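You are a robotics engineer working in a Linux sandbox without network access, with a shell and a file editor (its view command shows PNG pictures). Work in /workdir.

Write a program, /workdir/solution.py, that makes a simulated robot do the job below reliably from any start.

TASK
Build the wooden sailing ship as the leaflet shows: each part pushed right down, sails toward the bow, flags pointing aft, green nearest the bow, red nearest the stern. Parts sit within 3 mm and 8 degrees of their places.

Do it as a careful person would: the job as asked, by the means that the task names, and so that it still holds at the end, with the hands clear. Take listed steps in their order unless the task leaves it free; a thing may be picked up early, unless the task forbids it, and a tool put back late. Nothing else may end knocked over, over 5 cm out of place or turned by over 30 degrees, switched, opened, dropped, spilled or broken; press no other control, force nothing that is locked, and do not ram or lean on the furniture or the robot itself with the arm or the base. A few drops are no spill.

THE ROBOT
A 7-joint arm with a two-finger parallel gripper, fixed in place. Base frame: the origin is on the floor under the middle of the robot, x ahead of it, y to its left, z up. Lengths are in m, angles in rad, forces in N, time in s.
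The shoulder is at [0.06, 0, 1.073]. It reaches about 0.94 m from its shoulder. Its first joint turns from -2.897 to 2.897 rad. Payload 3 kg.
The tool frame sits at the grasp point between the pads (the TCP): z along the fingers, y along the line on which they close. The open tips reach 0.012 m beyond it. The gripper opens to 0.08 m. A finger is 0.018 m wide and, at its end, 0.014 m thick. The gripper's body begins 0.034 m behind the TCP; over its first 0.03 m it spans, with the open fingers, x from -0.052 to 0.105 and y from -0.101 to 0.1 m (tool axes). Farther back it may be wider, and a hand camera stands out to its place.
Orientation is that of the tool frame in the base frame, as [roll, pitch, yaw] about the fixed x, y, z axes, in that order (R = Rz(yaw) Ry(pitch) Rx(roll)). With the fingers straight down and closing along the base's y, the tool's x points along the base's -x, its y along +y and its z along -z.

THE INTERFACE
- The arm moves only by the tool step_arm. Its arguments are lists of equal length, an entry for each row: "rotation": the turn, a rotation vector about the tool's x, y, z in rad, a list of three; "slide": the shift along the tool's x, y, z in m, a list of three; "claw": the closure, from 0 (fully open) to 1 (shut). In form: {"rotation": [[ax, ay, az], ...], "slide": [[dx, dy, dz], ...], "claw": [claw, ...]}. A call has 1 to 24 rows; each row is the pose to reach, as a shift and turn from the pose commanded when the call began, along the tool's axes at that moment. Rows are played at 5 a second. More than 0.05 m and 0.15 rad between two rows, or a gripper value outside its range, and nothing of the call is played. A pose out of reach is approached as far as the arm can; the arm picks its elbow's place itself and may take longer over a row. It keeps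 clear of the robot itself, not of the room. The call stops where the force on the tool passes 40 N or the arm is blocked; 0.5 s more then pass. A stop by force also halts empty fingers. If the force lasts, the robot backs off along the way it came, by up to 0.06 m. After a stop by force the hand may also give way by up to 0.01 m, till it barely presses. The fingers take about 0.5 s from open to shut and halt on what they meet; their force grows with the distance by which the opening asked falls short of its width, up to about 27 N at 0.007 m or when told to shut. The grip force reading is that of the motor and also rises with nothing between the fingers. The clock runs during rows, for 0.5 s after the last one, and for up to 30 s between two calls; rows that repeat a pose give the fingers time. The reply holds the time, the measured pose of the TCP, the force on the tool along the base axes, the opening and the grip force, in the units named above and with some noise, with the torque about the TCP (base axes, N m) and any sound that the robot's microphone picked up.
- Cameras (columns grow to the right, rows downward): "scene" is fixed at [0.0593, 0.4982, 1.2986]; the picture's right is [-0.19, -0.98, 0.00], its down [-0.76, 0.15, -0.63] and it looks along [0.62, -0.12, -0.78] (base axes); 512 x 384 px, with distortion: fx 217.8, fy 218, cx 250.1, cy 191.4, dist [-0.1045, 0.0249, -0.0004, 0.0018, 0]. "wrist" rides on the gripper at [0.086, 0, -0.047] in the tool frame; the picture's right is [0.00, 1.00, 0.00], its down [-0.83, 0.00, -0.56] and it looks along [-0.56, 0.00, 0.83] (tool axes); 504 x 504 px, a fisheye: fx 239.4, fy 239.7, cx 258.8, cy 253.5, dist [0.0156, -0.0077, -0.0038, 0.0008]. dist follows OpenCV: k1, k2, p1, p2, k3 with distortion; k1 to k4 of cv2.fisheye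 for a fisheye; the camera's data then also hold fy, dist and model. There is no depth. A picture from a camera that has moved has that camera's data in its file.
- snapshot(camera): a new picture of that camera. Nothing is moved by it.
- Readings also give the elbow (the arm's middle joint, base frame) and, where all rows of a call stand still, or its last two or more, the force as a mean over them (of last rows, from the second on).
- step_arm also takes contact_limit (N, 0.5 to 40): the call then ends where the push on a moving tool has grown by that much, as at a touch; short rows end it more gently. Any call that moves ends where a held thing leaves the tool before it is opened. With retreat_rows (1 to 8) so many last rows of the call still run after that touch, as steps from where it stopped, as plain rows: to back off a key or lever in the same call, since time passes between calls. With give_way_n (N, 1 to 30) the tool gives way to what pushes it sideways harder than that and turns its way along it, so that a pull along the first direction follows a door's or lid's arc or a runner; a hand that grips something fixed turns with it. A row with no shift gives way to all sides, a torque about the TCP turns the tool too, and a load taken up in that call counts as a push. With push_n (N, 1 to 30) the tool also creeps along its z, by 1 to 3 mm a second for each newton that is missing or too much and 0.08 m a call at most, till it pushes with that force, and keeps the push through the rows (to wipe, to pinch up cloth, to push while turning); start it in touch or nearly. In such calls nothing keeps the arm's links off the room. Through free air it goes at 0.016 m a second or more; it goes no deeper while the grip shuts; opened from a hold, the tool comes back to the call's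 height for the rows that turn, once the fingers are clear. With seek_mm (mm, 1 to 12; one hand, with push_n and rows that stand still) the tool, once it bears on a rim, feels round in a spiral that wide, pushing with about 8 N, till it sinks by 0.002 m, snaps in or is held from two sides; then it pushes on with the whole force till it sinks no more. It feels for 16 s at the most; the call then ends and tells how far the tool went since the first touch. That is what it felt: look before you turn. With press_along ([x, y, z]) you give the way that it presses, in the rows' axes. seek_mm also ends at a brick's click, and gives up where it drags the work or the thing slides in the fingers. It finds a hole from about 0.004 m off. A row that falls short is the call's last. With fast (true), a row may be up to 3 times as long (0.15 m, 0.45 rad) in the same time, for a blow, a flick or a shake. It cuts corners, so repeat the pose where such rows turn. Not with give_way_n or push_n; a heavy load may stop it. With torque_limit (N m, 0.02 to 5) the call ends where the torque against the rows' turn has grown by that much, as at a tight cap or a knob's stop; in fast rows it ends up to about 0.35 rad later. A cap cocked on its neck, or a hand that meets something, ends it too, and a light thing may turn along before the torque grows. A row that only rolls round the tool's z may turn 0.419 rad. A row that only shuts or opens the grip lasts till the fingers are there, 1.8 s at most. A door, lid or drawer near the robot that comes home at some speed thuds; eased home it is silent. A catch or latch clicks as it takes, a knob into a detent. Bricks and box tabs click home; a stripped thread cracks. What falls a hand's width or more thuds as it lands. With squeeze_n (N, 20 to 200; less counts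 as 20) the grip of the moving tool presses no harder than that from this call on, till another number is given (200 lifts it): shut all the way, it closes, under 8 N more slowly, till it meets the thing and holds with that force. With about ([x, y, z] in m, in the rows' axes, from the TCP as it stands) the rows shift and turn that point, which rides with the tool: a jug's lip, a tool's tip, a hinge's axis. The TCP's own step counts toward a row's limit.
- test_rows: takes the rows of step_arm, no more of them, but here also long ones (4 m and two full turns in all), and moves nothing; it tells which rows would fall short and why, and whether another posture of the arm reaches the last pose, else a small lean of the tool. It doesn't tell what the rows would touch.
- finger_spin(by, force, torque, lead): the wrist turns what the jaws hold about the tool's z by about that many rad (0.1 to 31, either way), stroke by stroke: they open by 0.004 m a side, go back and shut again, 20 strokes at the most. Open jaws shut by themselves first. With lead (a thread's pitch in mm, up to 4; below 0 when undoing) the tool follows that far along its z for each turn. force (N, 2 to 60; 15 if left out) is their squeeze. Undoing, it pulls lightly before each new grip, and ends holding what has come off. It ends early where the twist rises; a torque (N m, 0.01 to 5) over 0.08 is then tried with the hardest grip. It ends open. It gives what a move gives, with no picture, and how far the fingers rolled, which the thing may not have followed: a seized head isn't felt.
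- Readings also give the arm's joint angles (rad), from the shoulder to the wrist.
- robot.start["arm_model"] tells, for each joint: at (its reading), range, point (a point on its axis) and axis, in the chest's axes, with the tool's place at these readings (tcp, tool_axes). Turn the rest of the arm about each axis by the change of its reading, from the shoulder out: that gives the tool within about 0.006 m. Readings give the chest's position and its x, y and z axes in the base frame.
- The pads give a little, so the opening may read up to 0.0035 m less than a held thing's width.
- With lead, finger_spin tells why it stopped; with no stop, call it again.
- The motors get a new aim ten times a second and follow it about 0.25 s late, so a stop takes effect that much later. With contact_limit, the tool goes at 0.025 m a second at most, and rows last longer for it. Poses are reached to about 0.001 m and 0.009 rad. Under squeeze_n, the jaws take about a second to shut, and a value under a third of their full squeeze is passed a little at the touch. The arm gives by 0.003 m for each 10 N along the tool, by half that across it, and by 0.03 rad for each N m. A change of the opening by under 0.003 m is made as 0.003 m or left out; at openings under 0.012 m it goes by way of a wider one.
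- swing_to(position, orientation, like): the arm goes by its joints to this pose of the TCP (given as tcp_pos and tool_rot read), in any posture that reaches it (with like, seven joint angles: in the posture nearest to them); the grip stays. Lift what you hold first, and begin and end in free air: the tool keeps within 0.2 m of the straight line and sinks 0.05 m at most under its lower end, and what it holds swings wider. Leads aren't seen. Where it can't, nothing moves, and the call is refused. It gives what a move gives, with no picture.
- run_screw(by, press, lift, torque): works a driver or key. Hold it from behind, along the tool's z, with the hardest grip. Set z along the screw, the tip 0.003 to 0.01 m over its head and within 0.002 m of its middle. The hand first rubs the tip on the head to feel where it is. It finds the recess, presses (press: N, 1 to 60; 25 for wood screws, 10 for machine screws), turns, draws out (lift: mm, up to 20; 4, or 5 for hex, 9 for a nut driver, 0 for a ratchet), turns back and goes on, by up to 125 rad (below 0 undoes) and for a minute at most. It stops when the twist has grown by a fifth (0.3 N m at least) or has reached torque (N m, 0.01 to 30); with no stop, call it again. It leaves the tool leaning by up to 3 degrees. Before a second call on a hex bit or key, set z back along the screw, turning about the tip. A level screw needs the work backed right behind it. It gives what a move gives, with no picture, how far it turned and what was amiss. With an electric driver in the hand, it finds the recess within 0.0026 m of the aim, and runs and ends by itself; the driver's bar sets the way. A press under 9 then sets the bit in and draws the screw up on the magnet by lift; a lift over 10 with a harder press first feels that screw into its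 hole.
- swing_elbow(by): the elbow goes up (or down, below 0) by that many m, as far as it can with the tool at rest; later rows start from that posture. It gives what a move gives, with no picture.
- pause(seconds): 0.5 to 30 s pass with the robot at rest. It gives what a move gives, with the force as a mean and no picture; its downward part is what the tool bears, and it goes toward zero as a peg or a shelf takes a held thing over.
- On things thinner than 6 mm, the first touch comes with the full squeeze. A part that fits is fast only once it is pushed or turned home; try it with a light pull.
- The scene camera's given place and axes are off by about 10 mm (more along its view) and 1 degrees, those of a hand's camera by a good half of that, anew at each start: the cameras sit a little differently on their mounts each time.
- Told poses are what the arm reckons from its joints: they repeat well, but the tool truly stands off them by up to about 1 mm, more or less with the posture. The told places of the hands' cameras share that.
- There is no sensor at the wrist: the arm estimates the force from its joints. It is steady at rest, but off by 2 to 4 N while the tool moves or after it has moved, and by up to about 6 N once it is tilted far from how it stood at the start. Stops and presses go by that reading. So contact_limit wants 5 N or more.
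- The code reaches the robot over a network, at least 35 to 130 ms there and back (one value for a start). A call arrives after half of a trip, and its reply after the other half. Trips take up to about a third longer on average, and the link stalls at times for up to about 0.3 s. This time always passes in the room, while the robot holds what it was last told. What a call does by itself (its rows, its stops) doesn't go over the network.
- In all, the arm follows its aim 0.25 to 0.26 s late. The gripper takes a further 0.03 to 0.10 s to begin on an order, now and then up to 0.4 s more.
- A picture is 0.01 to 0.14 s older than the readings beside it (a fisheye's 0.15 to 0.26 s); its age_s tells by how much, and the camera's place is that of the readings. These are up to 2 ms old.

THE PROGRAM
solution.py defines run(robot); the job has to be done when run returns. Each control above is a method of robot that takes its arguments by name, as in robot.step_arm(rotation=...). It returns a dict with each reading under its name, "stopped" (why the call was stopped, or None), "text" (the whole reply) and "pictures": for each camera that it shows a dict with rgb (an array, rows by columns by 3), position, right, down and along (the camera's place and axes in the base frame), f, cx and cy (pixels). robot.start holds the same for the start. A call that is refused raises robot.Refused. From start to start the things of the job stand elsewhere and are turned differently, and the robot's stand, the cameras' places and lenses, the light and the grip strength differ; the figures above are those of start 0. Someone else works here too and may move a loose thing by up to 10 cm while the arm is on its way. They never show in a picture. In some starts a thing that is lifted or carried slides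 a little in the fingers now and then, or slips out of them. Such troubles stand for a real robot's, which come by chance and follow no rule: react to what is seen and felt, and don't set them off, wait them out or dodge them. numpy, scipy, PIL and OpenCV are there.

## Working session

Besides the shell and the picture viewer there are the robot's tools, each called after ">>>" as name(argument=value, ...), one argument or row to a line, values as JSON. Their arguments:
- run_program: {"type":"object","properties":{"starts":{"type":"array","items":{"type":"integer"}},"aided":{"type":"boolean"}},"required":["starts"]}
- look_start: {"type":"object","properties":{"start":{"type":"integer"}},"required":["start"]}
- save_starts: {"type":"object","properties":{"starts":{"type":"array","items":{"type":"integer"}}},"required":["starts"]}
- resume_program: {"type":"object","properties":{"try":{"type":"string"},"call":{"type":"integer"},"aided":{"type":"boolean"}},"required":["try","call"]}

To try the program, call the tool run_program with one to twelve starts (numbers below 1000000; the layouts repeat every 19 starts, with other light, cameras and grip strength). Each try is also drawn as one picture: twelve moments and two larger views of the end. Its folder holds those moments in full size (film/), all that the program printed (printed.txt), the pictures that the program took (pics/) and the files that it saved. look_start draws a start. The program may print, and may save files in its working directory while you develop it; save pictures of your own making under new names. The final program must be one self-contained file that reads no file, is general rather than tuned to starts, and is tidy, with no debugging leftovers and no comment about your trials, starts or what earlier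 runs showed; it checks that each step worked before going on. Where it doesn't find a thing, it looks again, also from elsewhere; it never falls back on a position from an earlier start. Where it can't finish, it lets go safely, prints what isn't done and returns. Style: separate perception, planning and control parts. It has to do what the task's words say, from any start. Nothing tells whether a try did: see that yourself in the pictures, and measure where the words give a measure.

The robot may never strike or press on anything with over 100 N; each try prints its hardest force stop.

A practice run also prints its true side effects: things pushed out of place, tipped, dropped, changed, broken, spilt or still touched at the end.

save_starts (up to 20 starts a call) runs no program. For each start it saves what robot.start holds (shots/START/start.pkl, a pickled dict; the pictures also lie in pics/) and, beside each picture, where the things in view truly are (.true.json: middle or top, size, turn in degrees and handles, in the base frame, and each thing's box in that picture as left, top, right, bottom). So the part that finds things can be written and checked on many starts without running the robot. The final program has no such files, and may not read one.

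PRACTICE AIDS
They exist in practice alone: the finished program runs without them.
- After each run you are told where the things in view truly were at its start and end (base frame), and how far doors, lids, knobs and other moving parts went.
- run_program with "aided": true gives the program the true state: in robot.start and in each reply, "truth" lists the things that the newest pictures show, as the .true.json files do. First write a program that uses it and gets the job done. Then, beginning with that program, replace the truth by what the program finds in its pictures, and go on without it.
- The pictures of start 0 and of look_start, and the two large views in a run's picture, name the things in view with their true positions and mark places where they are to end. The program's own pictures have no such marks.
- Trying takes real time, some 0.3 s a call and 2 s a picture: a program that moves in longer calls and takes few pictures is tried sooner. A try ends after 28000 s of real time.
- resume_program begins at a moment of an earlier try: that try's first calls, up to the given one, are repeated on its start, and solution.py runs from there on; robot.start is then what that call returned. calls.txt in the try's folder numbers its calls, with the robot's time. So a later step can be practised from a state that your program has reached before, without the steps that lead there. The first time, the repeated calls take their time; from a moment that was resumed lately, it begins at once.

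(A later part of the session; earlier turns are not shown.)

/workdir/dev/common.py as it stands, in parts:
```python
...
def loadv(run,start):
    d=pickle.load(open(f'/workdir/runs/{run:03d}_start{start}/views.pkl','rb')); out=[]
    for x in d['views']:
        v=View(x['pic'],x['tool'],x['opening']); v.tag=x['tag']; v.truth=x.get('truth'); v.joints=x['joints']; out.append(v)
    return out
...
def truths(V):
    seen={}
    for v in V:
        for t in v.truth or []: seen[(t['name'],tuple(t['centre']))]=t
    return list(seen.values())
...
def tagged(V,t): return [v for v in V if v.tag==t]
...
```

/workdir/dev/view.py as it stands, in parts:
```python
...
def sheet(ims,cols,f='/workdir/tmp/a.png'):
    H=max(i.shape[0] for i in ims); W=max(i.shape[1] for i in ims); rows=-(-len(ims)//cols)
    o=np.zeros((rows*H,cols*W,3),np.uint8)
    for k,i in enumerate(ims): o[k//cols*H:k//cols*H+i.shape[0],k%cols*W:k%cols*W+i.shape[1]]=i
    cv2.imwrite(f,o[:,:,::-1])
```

```bash
cd /workdir && cat src/c_cam.py src/d_fit.py src/f_kin.py
```

```text
# =============================================================================
# Perception: pictures
# =============================================================================

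class View:
    """A picture of the hand's fisheye camera, with the tool's pose and opening at that moment."""

    mount_error = np.eye(4)

    def __init__(self, picture, tool, opening):
        axes = np.array([picture["right"], picture["down"], picture["along"]], float).T
        self.told = pose(Rotation.from_matrix(axes).as_matrix(), picture["position"])
        self.tool, self.opening = tool, opening
        self.focal = np.array([picture["f"], picture["fy"]], np.float32)
        self.centre = np.array([picture["cx"], picture["cy"]], np.float32)
        self.dist = np.array(picture["dist"], np.float32)
        self.rgb = np.asarray(picture["rgb"])
        self.smooth = cv2.GaussianBlur(self.rgb.astype(np.float32), (0, 0), 0.55)
        self.hand = fingers_at(tool, opening) + [Body(PALM_FRONT, tool)]

    @property
    def camera(self):
        return self.told @ View.mount_error

    def pixels(self, local):
        """Pixel of points that are given in the camera's own frame."""
        radius = np.sqrt(local[..., 0] ** 2 + local[..., 1] ** 2) + 1e-9
        angle = np.arctan2(radius, local[..., 2])
        square, k = angle * angle, self.dist
        scale = angle * (1 + square * (k[0] + square * (k[1] + square * (k[2] + square * k[3])))) / radius
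        return local[..., :2] * scale[..., None] * self.focal + self.centre

    def project(self, points):
        return self.pixels(apply(inverse(self.camera).astype(points.dtype), points))

    def shows(self, points):
        """Whether points are inside the picture and not behind the hand."""
        pixels = self.project(points)
        shown = np.linalg.norm(pixels - self.centre, axis=1) < 1.05 * self.focal[0]
        shown &= (pixels > 4).all(1) & (pixels < np.array(self.rgb.shape[1::-1]) - 5).all(1)
        for body in self.hand:
            shown &= ~body.hides(self.camera[:3, 3], points, 0.8 * MM)
        return shown


def sample(image, pixels):
    """Values of an image between its pixels; zero outside of it."""
    flat = pixels.reshape(-1, 2).astype(np.float32)
    padded = np.resize(flat, (len(flat) // 1024 + 1, 1024, 2))
    values = cv2.remap(image, padded, None, cv2.INTER_LINEAR)
    return values.reshape((-1,) + image.shape[2:])[:len(flat)].reshape(pixels.shape[:-1] + image.shape[2:])


# =============================================================================
# Perception: fitting shapes to the edges in pictures
# =============================================================================

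def visible_edges(view, body, others):
    """Points and tangents, in the body's frame, of the edges that the view should show."""
    shape, eye = body.shape, view.camera[:3, 3]
    own_eye = apply(inverse(body.pose), eye)
    rays = unit(own_eye - shape.edge_points)
    left, right = np.sum(shape.edge_left * rays, 1), np.sum(shape.edge_right * rays, 1)
    keep = np.flatnonzero(((left > 0) != (right > 0)) | (shape.edge_sharp & (np.minimum(left, right) > 0.25)))
    outward = unit(shape.edge_left[keep] + shape.edge_right[keep])
    lifted = shape.edge_points[keep] + 0.3 * MM * rays[keep] + 0.02 * MM * outward
    keep = keep[~shape.hides(own_eye, lifted, -0.05 * MM)]
    keep = keep[view.shows(apply(body.pose, shape.edge_points[keep]))]
    for other in others:
        if other is not body and len(keep):
            keep = keep[~other.hides(eye, apply(body.pose, shape.edge_points[keep]), 0.5 * MM)]
    return shape.edge_points[keep], shape.edge_tangents[keep]


class EdgeMatch:
    """Model edge points in one view, each with the picture's edges that lie across it within reach pixels."""

    def __init__(self, view, body, others, reach):
        self.view, self.body = view, body
        self.points, tangents = visible_edges(view, body, others)
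        start = view.project(apply(body.pose, self.points))
        along = view.project(apply(body.pose, self.points + MM * tangents)) - start
        lengths = np.linalg.norm(along, axis=1)
        along = unit(along)
        self.across = along[:, ::-1] * (1, -1)
        self.origin = np.sum(start * self.across, 1)
        steps = np.arange(-reach - 1.0, reach + 1.1, 0.5)
        line = start[:, None] + steps[:, None] * self.across[:, None]
        profile = sum(sample(view.smooth, line + k * along[:, None]) for k in (-0.9, 0, 0.9)) / 3
        slope = np.linalg.norm(profile[:, 2:] - profile[:, :-2], axis=2)
        shade = np.linalg.norm(profile[:, 2:] + profile[:, :-2], axis=2).mean(1, keepdims=True) / 2
        before, here, after = slope[:, :-2], slope[:, 1:-1], slope[:, 2:]
        peak = (here > before) & (here >= after)
        self.places = steps[2:-2] + 0.25 * np.where(peak, (after - before) / (2 * here - before - after + 1e-6), 0)
        contrast = here / (0.06 * shade + 3.0)
        self.strength = peak * contrast ** 4 / (1 + contrast ** 4) * contrast ** 0.3
        self.weight = np.minimum(lengths * body.shape.spacing / MM / 3, 1)

    def terms(self, tolerance):
        """World points, pixels per metre of their motion, offsets to the matched edges, and weights."""
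        world = apply(self.body.pose, self.points)
        pixels = self.view.project(world[:, None] + 0.1 * MM * np.eye(4)[:, 1:])
        across = np.sum(pixels * self.across[:, None], 2)
        offsets = self.places + (self.origin - across[:, 0])[:, None]
        merit = self.strength / (1 + (offsets / tolerance) ** 2) ** 2
        best = np.arange(len(world)), merit.argmax(1)
        return world, (across[:, 1:] - across[:, :1]) / (0.1 * MM), offsets[best], np.minimum(merit[best], 1) * self.weight

    def support(self):
        """How much of the model's outline the picture confirms, and how much was in view."""
        return self.terms(1.2)[3].sum(), self.weight.sum()


def twist_jacobian(world, gradient, pivot):
    return np.concatenate([gradient, np.cross(world - pivot, gradient)], 1)


def fit(body, views, others=(), reaches=(5, 3, 2), spread=(5 * MM,) * 3 + (0.2,) * 3, axes=None):
    """Moves the body onto its edges in the views and returns the share of its outline that is confirmed.

    spread tells how far the pose may be off: three shifts and three turns, along the given axes.
    """
    first, pivot = body.pose, body.middle
    basis = np.kron(np.eye(2), np.eye(3) if axes is None else axes)
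    stiffness = basis @ np.diag(1 / np.square(spread)) @ basis.T
    for reach in reaches:
        matches = [EdgeMatch(view, body, others, reach) for view in views]
        for tolerance in (reach, 0.7 * reach, 0.5 * reach):
            world, gradient, offset, weight = (np.concatenate(x) for x in zip(*[m.terms(tolerance) for m in matches]))
            J = twist_jacobian(world, gradient, body.middle)
            drift = np.r_[body.middle - pivot, turn_vector(body.pose[:3, :3] @ first[:3, :3].T)]
            step = np.linalg.solve((J.T * weight) @ J + stiffness, (J.T * weight) @ offset - stiffness @ drift)
            body.pose = nudged(body.pose, step, body.middle)
    confirmed, seen = np.sum([m.support() for m in matches], 0)
    return confirmed / (seen + 3)


def calibrate(hull, views, others=()):
    """Finds how the camera truly sits on the hand, from views of the hull that differ in turn and tilt."""
    stiffness = np.diag(1 / np.square([0.02] * 3 + [0.05] * 3 + [0.01] * 3 + [0.02] * 3))
    for reach in (12, 9, 7, 5, 4, 3, 2, 2):
        matches = [EdgeMatch(view, hull, others, reach) for view in views]
        for tolerance in (reach, 0.7 * reach, 0.5 * reach):
            normal, rhs = stiffness.copy(), np.zeros(12)
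            for match in matches:
                world, gradient, offset, weight = match.terms(tolerance)
                camera = match.view.camera
                by_mount = -twist_jacobian(apply(inverse(camera), world), gradient @ camera[:3, :3], 0)
                J = np.concatenate([twist_jacobian(world, gradient, hull.middle), by_mount], 1)
                normal += (J.T * weight) @ J
                rhs += (J.T * weight) @ offset
            step = np.linalg.solve(normal, rhs)
            hull.pose = nudged(hull.pose, step[:6], hull.middle)
            View.mount_error = View.mount_error @ pose(turn(step[9:]), step[6:9])
    confirmed, seen = np.sum([m.support() for m in matches], 0)
    return confirmed / seen


class Kinematics:
    """Forward and inverse kinematics of the arm, for many poses at once."""

    def __init__(self, start):
        model = start["arm_model"]
        chest = pose(np.array(start["chest axes"]).T, start["chest position"])
        self.zero = np.array(model["at"])
        self.low, self.high = np.array(model["range"]).T
        self.points = apply(chest, model["point"])
        self.axes = unit(np.array(model["axis"]) @ chest[:3, :3].T)
        axes = Rotation.from_matrix(np.array(model["tool_axes"]).T).as_matrix()
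        self.tool = chest @ pose(axes, model["tcp"])
        self.shoulder = self.points[0]

    def forward(self, joints):
        """Tool poses, and the points and axes of the joints, for rows of joint angles."""
        count = len(joints)
        R, t = np.tile(np.eye(3), (count, 1, 1)), np.zeros((count, 3))
        points, axes = np.empty((count, 7, 3)), np.empty((count, 7, 3))
        for j in range(7):
            points[:, j], axes[:, j] = R @ self.points[j] + t, R @ self.axes[j]
            K = np.cross(np.eye(3), self.axes[j])
            angle = (joints[:, j] - self.zero[j])[:, None, None]
            R = R @ (np.eye(3) + np.sin(angle) * K + (1 - np.cos(angle)) * (K @ K))
            t = points[:, j] - R @ self.points[j]
        tools = np.tile(np.eye(4), (count, 1, 1))
        tools[:, :3, :3], tools[:, :3, 3] = R @ self.tool[:3, :3], R @ self.tool[:3, 3] + t
        return tools, points, axes

    def natural(self, targets):
        """A rough elbow-up posture for each target."""
        wrist = targets[:, :3, 3] - 0.2 * targets[:, :3, 2] - self.shoulder
        azimuth = np.arctan2(wrist[:, 1], wrist[:, 0])
        joints = np.tile([0.0, 0.3, 0.0, 1.8, 0.0, 1.2, 0.0], (len(targets), 1))
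        R = targets[:, :3, :3]
        yaw = np.arctan2(-R[:, 1, 0] - R[:, 0, 1], R[:, 1, 1] - R[:, 0, 0])
        middle = (self.low[6] + self.high[6]) / 2
        joints[:, 0] = azimuth
        joints[:, 6] = (azimuth - yaw - middle + np.pi) % (2 * np.pi) - np.pi + middle
        return joints

    def solve(self, targets, seeds=None, margin=0.1, steps=45):
        """Joint angles for the targets, and whether each is reached with that margin to the joints' ends."""
        targets = np.asarray(targets)
        rest = self.natural(targets)
        low, high = self.low + margin, self.high - margin
        low[3] = max(low[3], 0.55 + margin)
        q = np.clip(rest if seeds is None else np.broadcast_to(seeds, rest.shape), low, high)
        for step in range(steps + 1):
            tools, points, axes = self.forward(q)
            spin = turn_vector(targets[:, :3, :3] @ tools[:, :3, :3].transpose(0, 2, 1))
            error = np.concatenate([targets[:, :3, 3] - tools[:, :3, 3], 0.3 * spin], 1)
            if step == steps:
                break
            J = np.concatenate([np.cross(axes, tools[:, None, :3, 3] - points), 0.3 * axes], 2).transpose(0, 2, 1)
            wish = np.zeros_like(q)
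            if step < steps - 10:
                wish[:, 2] = -0.2 * q[:, 2]
                wish += np.maximum(low + 0.3 - q, 0) * 0.4 - np.maximum(q - high + 0.3, 0) * 0.4
            free = np.ones_like(q)
            for _ in range(2):
                Jf = J * free[:, None]
                rhs = error - (Jf @ wish[..., None])[..., 0]
                gain = np.linalg.solve(Jf @ Jf.transpose(0, 2, 1) + 3e-4 * np.eye(6), rhs[..., None])
                move = (Jf.transpose(0, 2, 1) @ gain)[..., 0] + wish * free
                free = free * ~(((q <= low) & (move < 0)) | ((q >= high) & (move > 0)))
            move *= np.minimum(1, 0.4 / (np.abs(move).max(1, keepdims=True) + 1e-9))
            q = np.clip(q + move, low, high)
        return q, np.linalg.norm(error, axis=1) < 1.5 * MM
```

```bash
cd /workdir && cat dev/e2.py dev/e3.py dev/common.py dev/view.py
```

```text
class Arm:
    def __init__(self, robot):
        self.robot, self.kin = robot, Kinematics(robot.start)
        self.note(robot.start); self.aim=self.tool; self.claw=0.0; self.views=[]
    def note(self,r):
        self.reply=r
        self.tool=pose(Rotation.from_euler('xyz',r['tool_rot']).as_matrix(),r['tcp_pos'])
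        self.joints=np.array(r['joint angles']); self.opening=r['gripper_width']; self.force=np.array(r['force'])
        if 'truth' in r: self.truth=r['truth']
        return r
    def play(self,poses,**kw):
        for k in range(0,len(poses),24):
            rel=[inverse(self.aim)@T for T in poses[k:k+24]]
            r=self.note(self.robot.step_arm(rotation=[turn_vector(T[:3,:3]).tolist() for T in rel],slide=[T[:3,3].tolist() for T in rel],claw=[self.claw]*len(rel),**kw))
            self.aim=poses[k:k+24][-1]
            d,a=gap(self.aim,self.tool)
            if r['stopped'] or (d>0.006 or a>0.04):
                print('SHORT',round(d,4),round(a,3),r['stopped'],self.joints)
                if r['stopped'] or k+24>=len(poses): self.aim=self.tool; return False
        return True
    def line(self,T,step=0.045,hold=0,**kw):
        d,a=gap(self.aim,T); n=int(max(d/step,a/0.14))+1
        return self.play([between(self.aim,T,(k+1)/n) for k in range(n)]+[T]*hold,**kw)
    def go(self,T,hold=2,zmin=0):
        q,ok=self.kin.solve([T])
        if not ok[0]: print('no ik'); return False
        s=np.linspace(0,1,80)[:,None]
        P=self.kin.forward(self.joints+(q[0]-self.joints)*s)[0]
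        for i in range(80):
            P[i,2,3]=max(P[i,2,3],min(self.aim[2,3],T[2,3]))
        P[-1]=T; rows=[]; last=self.aim
        for i in range(1,80):
            if i==79: rows.append(T); break
            d,a=gap(last,P[i+1])
            if d>0.047 or a>0.142: rows.append(P[i]); last=P[i]
        return self.play(rows+[T]*hold)
    def look(self,tag=None):
        r=self.robot.snapshot(camera='wrist'); self.truth=r.get('truth')
        self.views.append(dict(pic=r['pictures']['wrist'],tool=self.tool,opening=self.opening,tag=tag,joints=self.joints,truth=r.get('truth')))
        return View(r['pictures']['wrist'],self.tool,self.opening)
    def save(self):
        import pickle
        pickle.dump(dict(views=self.views,start={k:v for k,v in self.robot.start.items()}),open('views.pkl','wb'))
CAM=pose(Rotation.from_matrix(np.array([[0,1,0],[-0.8275,0,-0.5615],[-0.5615,0,0.8275]]).T).as_matrix(),(0.086,0,-0.047))
def tool_at(cam,yaw,tilt):
    R=turn(EZ*yaw)@turn(-EY*tilt)@TOOL_DOWN
    return pose(R,np.array(cam)-R@CAM[:3,3])
def aimed(t,yaw,elev,d):
    al=level(yaw)*np.cos(elev)-EZ*np.sin(elev)
    return tool_at(np.array(t)-al*d,yaw,55.84*DEG-elev)
def find_edge(views):
    res=0.01; xs=np.arange(-0.5,1.1,res); ys=np.arange(-0.7,1.1,res)
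    G=np.stack(list(np.meshgrid(xs,ys,indexing='ij'))+[np.full((len(xs),len(ys)),0.74)],-1)
    best=None
    ang=np.arange(-60,121,1.0)*DEG; off=np.arange(0.2,0.7,0.005); al=np.linspace(-.45,.45,46)
    n=np.stack([np.cos(ang),np.sin(ang),0*ang],-1); t=np.cross(EZ,n)
    P=n[:,None,None]*off[None,:,None,None]+t[:,None,None]*al[None,None,:,None]+0.74*EZ
    S=0
    for v in views:
        g=v.rgb.min(2).astype(np.float32); g=np.minimum(g/np.percentile(g,90),0.6)
        b=sample(g,v.project(P)).mean(-1)
        S=S+b[:,4:]-b[:,:-4]
    i,j=np.unravel_index(S.argmax(),S.shape)
    return ang[i],off[j+2]
def run(robot):
    a=Arm(robot); V=[]
    az=heading(a.tool[:3,3]); azs=[0,40,80] if az<40*DEG else [80,40,0]
    for z in azs:
        a.go(tool_at(level(z*DEG)*0.42+EZ*1.13,z*DEG,-12*DEG)); V.append(a.look('over'))
    ang,off=find_edge(V); print('edge',ang/DEG,off)
    n=level(ang); t=np.cross(EZ,n)
    hull=[x for v in a.views for x in (v['truth'] or []) if x['name']=='ship hull'][0]
    hc=np.array(hull['centre']); s0=hc@t; print('hull',s0,hc@n-off)
    side=1 if a.tool[:3,3]@t>s0 else -1
    for depth,z,tilt in [(-0.04,0.97,0),(0.11,1.02,-10),(0.26,1.02,-10)]:
        for s in np.linspace(0.48,-0.48,7)*side:
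            c=n*(off+depth)+t*(s+s0); r=c-[0.06,0,0]; c=c-unit(r)*max(0,np.linalg.norm(r)-0.68)
            yaw=ang+np.clip(heading(c)-ang,-0.5,0.5)*0.5
            if a.go(tool_at(c+EZ*z,yaw,tilt*DEG)): a.look('survey')
        side=-side
    ax=level(hull['yaw']*DEG)
    for k,(yaw,el,s) in enumerate([(-90,65,-0.05),(-45,75,0),(0,56,-0.05),(0,80,0.02),(45,75,-0.1),(90,65,-0.03),(135,60,-0.03),(180,55,-0.03)]):
        if a.go(aimed(hc+ax*s+EZ*0.025,ang+yaw*DEG,el*DEG,0.19)): a.look('calib')
    a.save()
import pickle,glob,sys,time,json
sys.path.insert(0,'/workdir/dev')
for f in ['a_geom','b_shape','b2_parts','c_cam','d_fit']: exec(open(f'/workdir/src/{f}.py').read())
import view as vw
CAM=pose(Rotation.from_matrix(np.array([[0,1,0],[-0.8275,0,-0.5615],[-0.5615,0,0.8275]]).T).as_matrix(),(0.086,0,-0.047))
def loadv(run,start):
    d=pickle.load(open(f'/workdir/runs/{run:03d}_start{start}/views.pkl','rb')); out=[]
    for x in d['views']:
        v=View(x['pic'],x['tool'],x['opening']); v.tag=x['tag']; v.truth=x.get('truth'); v.joints=x['joints']; out.append(v)
    return out
def loadp(run):
    out=[]
    for p in vw.pics(run)[1:]:
        v=View(p,None,0.08); v.tool=v.told@inverse(CAM); out.append(v)
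    return out
def truths(V):
    seen={}
    for v in V:
        for t in v.truth or []: seen[(t['name'],tuple(t['centre']))]=t
    return list(seen.values())
def ortho(v,T,w,h,res):
    a,b=np.meshgrid((np.arange(int(w/res))+.5)*res-w/2,h/2-(np.arange(int(h/res))+.5)*res)
    uv=v.project(apply(T,np.stack([a,b,0*a],-1))).astype(np.float32)
    return cv2.remap(v.rgb,uv,None,cv2.INTER_CUBIC)
def crop(v,c,size,n,pts=(),up=EZ):
    """pinhole crop looking at c; pts: list of (points,color)"""
    e=v.camera[:3,3]; a=unit(c-e); r=unit(np.cross(a,up if abs(a@up)<0.995 else v.camera[:3,1])); u=np.cross(r,a)
    im=vw.bright(ortho(v,pose(np.array([r,u,-a]).T,c),size,size,size/n*0.9999)).copy(); D=np.linalg.norm(c-e)
    for P,col in pts:
        Q=P-e; k=D/(Q@a)*n/size
        for x,y in zip(Q@r*k+n/2-.5,-(Q@u)*k+n/2-.5):
            if abs(x)<1e4 and abs(y)<1e4: cv2.circle(im,(int(x*16),int(y*16)),12,col,-1,cv2.LINE_AA,4)
    return im
def overlay(v,bodies,c,size,n,col=(0,0,255)):
    return crop(v,c,size,n,[(apply(b.pose,visible_edges(v,b,bodies)[0]),col) for b in bodies])
def shape_fit(make,par,free,items,reaches=(4,3,2,2,1.5),mount=False,spread=None,lam=1.0):
    """items: list of [pose, views, others]; refines par[free] and poses"""
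    for reach in reaches:
        sh=make(par); D=[]
        for k in free:
            p2=dict(par); p2[k]+=1e-3; s2=make(p2)
            D.append((s2.edge_points-sh.edge_points)/1e-3 if s2.edge_points.shape==sh.edge_points.shape else 0*sh.edge_points)
        D=np.array(D).reshape(len(free),-1,3) if free else np.zeros((0,len(sh.edge_points),3)); tree=cKDTree(sh.edge_points); n=len(free)+6*len(items)+6
        sp=spread if spread is not None else [.01]*3+[.2]*3
        A=np.diag([lam]*len(free)+list(1/np.square(sp))*len(items)+([1e4]*3+[1e3]*3 if mount else [1e16]*6)); b=np.zeros(n); st=[0,0,0]
        bodies=[Body(sh,it[0]) for it in items]
        for i,(B,it) in enumerate(zip(bodies,items)):
            for v in it[1]:
                m=EdgeMatch(v,B,it[2],reach)
                if not len(m.points): continue
                w,g,o,wt=m.terms(reach*0.6); idx=tree.query(m.points)[1]
                J=np.zeros((len(w),n)); J[:,:len(free)]=np.einsum('knc,nc->nk',D[:,idx],g@B.pose[:3,:3])
                J[:,len(free)+6*i:len(free)+6*i+6]=twist_jacobian(w,g,B.middle); cam=v.camera
                J[:,-6:]=-twist_jacobian(apply(inverse(cam),w),g@cam[:3,:3],0)
                A+=(J.T*wt)@J; b+=(J.T*wt)@o; st[0]+=(wt*o*o).sum(); st[1]+=wt.sum(); st[2]+=m.weight.sum()
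        x=np.linalg.solve(A,b)
        for k,d in zip(free,x): par[k]+=d
        for i,(B,it) in enumerate(zip(bodies,items)): it[0]=nudged(B.pose,x[len(free)+6*i:len(free)+6*i+6],B.middle)
        View.mount_error=View.mount_error@pose(turn(x[-3:]),x[-6:-3])
    sd=np.sqrt(np.diag(np.linalg.inv(A)))
    print('rms %.2f support %.2f'%(np.sqrt(st[0]/st[1]),st[1]/st[2]),' '.join('%s=%.2f(%.2f)'%(k,par[k],s) for k,s in zip(free,sd)))
def show(T): return str((T[:3,3]*1e3).round(2))+' '+str((Rotation.from_matrix(T[:3,:3]).as_euler('xyz')/DEG).round(2))
def tagged(V,t): return [v for v in V if v.tag==t]
def grid(im,T0,res,step=0.01,w=None):
    h,w=im.shape[:2]; im=im.copy()
    for k in range(-60,61):
        x=int(w/2+(k*step-T0[0])/res); y=int(h/2-(k*step-T0[1])/res)
        if 0<=x<w: cv2.line(im,(x,0),(x,h),(0,0,255) if k else (255,0,0),1); cv2.putText(im,str(int(round(k*step*1000))),(x+2,10),0,0.35,(0,0,0))
        if 0<=y<h: cv2.line(im,(0,y),(w,y),(0,0,255) if k else (255,0,0),1); cv2.putText(im,str(int(round(k*step*1000))),(2,y-2),0,0.35,(0,0,0))
    return im
def og(v,T,c,w,h,res,step=0.01):
    im=vw.bright(ortho(v,T@pose(None,(*c,0)),w,h,res)); return cv2.addWeighted(im,0.75,grid(im,c,res,step),0.25,0)
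def upright(x,y,yaw,z=0.74): return pose(turn(EZ*yaw*DEG),(x,y,z))
XZ=pose(np.array([EX,EZ,-EY]).T); YZ=pose(np.array([EY,EZ,EX]).T)
import numpy as np, cv2, json, glob
def load(f):
    d=json.load(open(f[:-4]+'.json')); d={k:(np.array(v) if isinstance(v,list) else v) for k,v in d.items()}
    d['rgb']=cv2.imread(f)[:,:,::-1].copy(); return d
def pics(run,cam='wrist'):
    g=glob.glob(f'/workdir/runs/{run:03d}_*')[0]
    return [load(f) for f in sorted(glob.glob(f'{g}/pics/*_{cam}.png'),key=lambda s:int(s.split('/')[-1].split('_')[0]))]
def proj(c,P):
    Q=(np.asarray(P,float)-c['position'])@np.array([c['right'],c['down'],c['along']]).T
    k=c['dist']
    if c['model']=='fisheye':
        r=np.hypot(Q[...,0],Q[...,1])+1e-12; t=np.arctan2(r,Q[...,2]); t2=t*t
        s=t*(1+t2*(k[0]+t2*(k[1]+t2*(k[2]+t2*k[3]))))/r
        x,y=Q[...,0]*s,Q[...,1]*s
    else:
        x0,y0=Q[...,0]/Q[...,2],Q[...,1]/Q[...,2]; r2=x0*x0+y0*y0; s=1+r2*(k[0]+r2*(k[1]+r2*k[4]))
        x=x0*s+2*k[2]*x0*y0+k[3]*(r2+2*x0*x0); y=y0*s+k[2]*(r2+2*y0*y0)+2*k[3]*x0*y0
    return np.stack([c['f']*x+c['cx'],c['fy']*y+c['cy']],-1)
def plane(c,o,u,v,w,h,res):
    a,b=np.meshgrid((np.arange(int(w/res))+.5)*res-w/2,(np.arange(int(h/res))+.5)*res-h/2)
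    uv=proj(c,np.asarray(o)+a[...,None]*np.asarray(u)+b[...,None]*np.asarray(v)).astype(np.float32)
    return cv2.remap(c['rgb'],uv[...,0],uv[...,1],cv2.INTER_CUBIC)
def facing(c,t,w,h,n,up=(0,0,1)):
    a=np.asarray(t)-c['position']; a/=np.linalg.norm(a); r=np.cross(a,up); r/=np.linalg.norm(r)
    return plane(c,t,r,np.cross(a,r),w,h,w/n)
def bright(im,g=None):
    g=g or 235/np.percentile(im,97); return np.clip(255*(im*g/255.)**0.8,0,255).astype(np.uint8)
def sheet(ims,cols,f='/workdir/tmp/a.png'):
    H=max(i.shape[0] for i in ims); W=max(i.shape[1] for i in ims); rows=-(-len(ims)//cols)
    o=np.zeros((rows*H,cols*W,3),np.uint8)
    for k,i in enumerate(ims): o[k//cols*H:k//cols*H+i.shape[0],k%cols*W:k%cols*W+i.shape[1]]=i
    cv2.imwrite(f,o[:,:,::-1])
```

```bash
cd /workdir && cat > tmp/t1.py <<'E'
import sys; sys.path.insert(0,'dev')
from common import *
V=loadv(11,19)
print([v.tag for v in V])
for t in truths(V): print(t)
S=tagged(V,'survey')
vw.sheet([S[i].rgb for i in (2,4,8,10,12,17)],3)
E
python tmp/t1.py
```

```text
['over', 'over', 'over', 'survey', 'survey', 'survey', 'survey', 'survey', 'survey', 'survey', 'survey', 'survey', 'survey', 'survey', 'survey', 'survey', 'survey', 'survey', 'survey', 'survey', 'survey', 'survey', 'survey', 'survey', 'calib', 'calib', 'calib', 'calib', 'calib', 'calib', 'calib']
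{'name': 'ship hull', 'centre': [0.642, 0.427, 0.791], 'size': [0.443, 0.094, 0.101], 'yaw': -41.0, 'tilt': 0, 'foot_top_z': [0.74, 0.841]}
{'name': 'ship cabin', 'centre': [0.364, 0.34, 0.759], 'size': [0.06, 0.058, 0.038], 'yaw': 2.0, 'tilt': 0, 'foot_top_z': [0.74, 0.778]}
{'name': 'ship helm', 'centre': [0.425, 0.28, 0.759], 'size': [0.016, 0.024, 0.038], 'yaw': -10.0, 'tilt': 0, 'foot_top_z': [0.74, 0.777]}
{'name': 'lifeboat', 'centre': [0.599, 0.156, 0.748], 'size': [0.058, 0.022, 0.017], 'yaw': 35.0, 'tilt': 0, 'foot_top_z': [0.74, 0.757]}
{'name': 'model cannon', 'centre': [0.268, 0.394, 0.751], 'size': [0.016, 0.032, 0.022], 'yaw': 77.0, 'tilt': 0, 'foot_top_z': [0.74, 0.762]}
{'name': 'model cannon', 'centre': [0.716, -0.062, 0.751], 'size': [0.016, 0.032, 0.022], 'yaw': 5.0, 'tilt': 0, 'foot_top_z': [0.74, 0.762]}
{'name': 'short mast', 'centre': [0.446, 0.719, 0.803], 'size': [0.016, 0.016, 0.112], 'yaw': -63.0, 'tilt': 0, 'foot_top_z': [0.747, 0.859]}
{'name': 'large sail', 'centre': [0.235, 0.64, 0.784], 'size': [0.041, 0.128, 0.053], 'yaw': -35.0, 'tilt': 0, 'foot_top_z': [0.758, 0.811]}
{'name': 'topmast', 'centre': [0.475, 0.234, 0.783], 'size': [0.028, 0.028, 0.087], 'yaw': -21.0, 'tilt': 0, 'foot_top_z': [0.74, 0.827]}
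{'name': 'small sail', 'centre': [0.587, 0.169, 0.756], 'size': [0.041, 0.096, 0.043], 'yaw': 80.0, 'tilt': 20, 'foot_top_z': [0.729, 0.783]}
{'name': 'red flag', 'centre': [0.614, 0.308, 0.758], 'size': [0.034, 0.015, 0.036], 'yaw': -151.0, 'tilt': 0, 'foot_top_z': [0.74, 0.776]}
{'name': 'long mast', 'centre': [0.424, 0.764, 0.813], 'size': [0.016, 0.016, 0.132], 'yaw': -63.0, 'tilt': 0, 'foot_top_z': [0.747, 0.879]}
{'name': 'large sail', 'centre': [0.28, 0.609, 0.784], 'size': [0.041, 0.128, 0.053], 'yaw': -35.0, 'tilt': 0, 'foot_top_z': [0.758, 0.811]}
{'name': 'topmast', 'centre': [0.796, 0.197, 0.783], 'size': [0.028, 0.028, 0.087], 'yaw': 24.0, 'tilt': 0, 'foot_top_z': [0.74, 0.827]}
{'name': 'small sail', 'centre': [0.716, 0.06, 0.779], 'size': [0.041, 0.096, 0.043], 'yaw': -45.0, 'tilt': 0, 'foot_top_z': [0.758, 0.801]}
{'name': 'yellow flag', 'centre': [0.428, 0.418, 0.758], 'size': [0.034, 0.015, 0.036], 'yaw': 174.0, 'tilt': 0, 'foot_top_z': [0.74, 0.776]}
{'name': 'short mast', 'centre': [0.468, 0.675, 0.803], 'size': [0.016, 0.016, 0.112], 'yaw': -63.0, 'tilt': 0, 'foot_top_z': [0.747, 0.859]}
```

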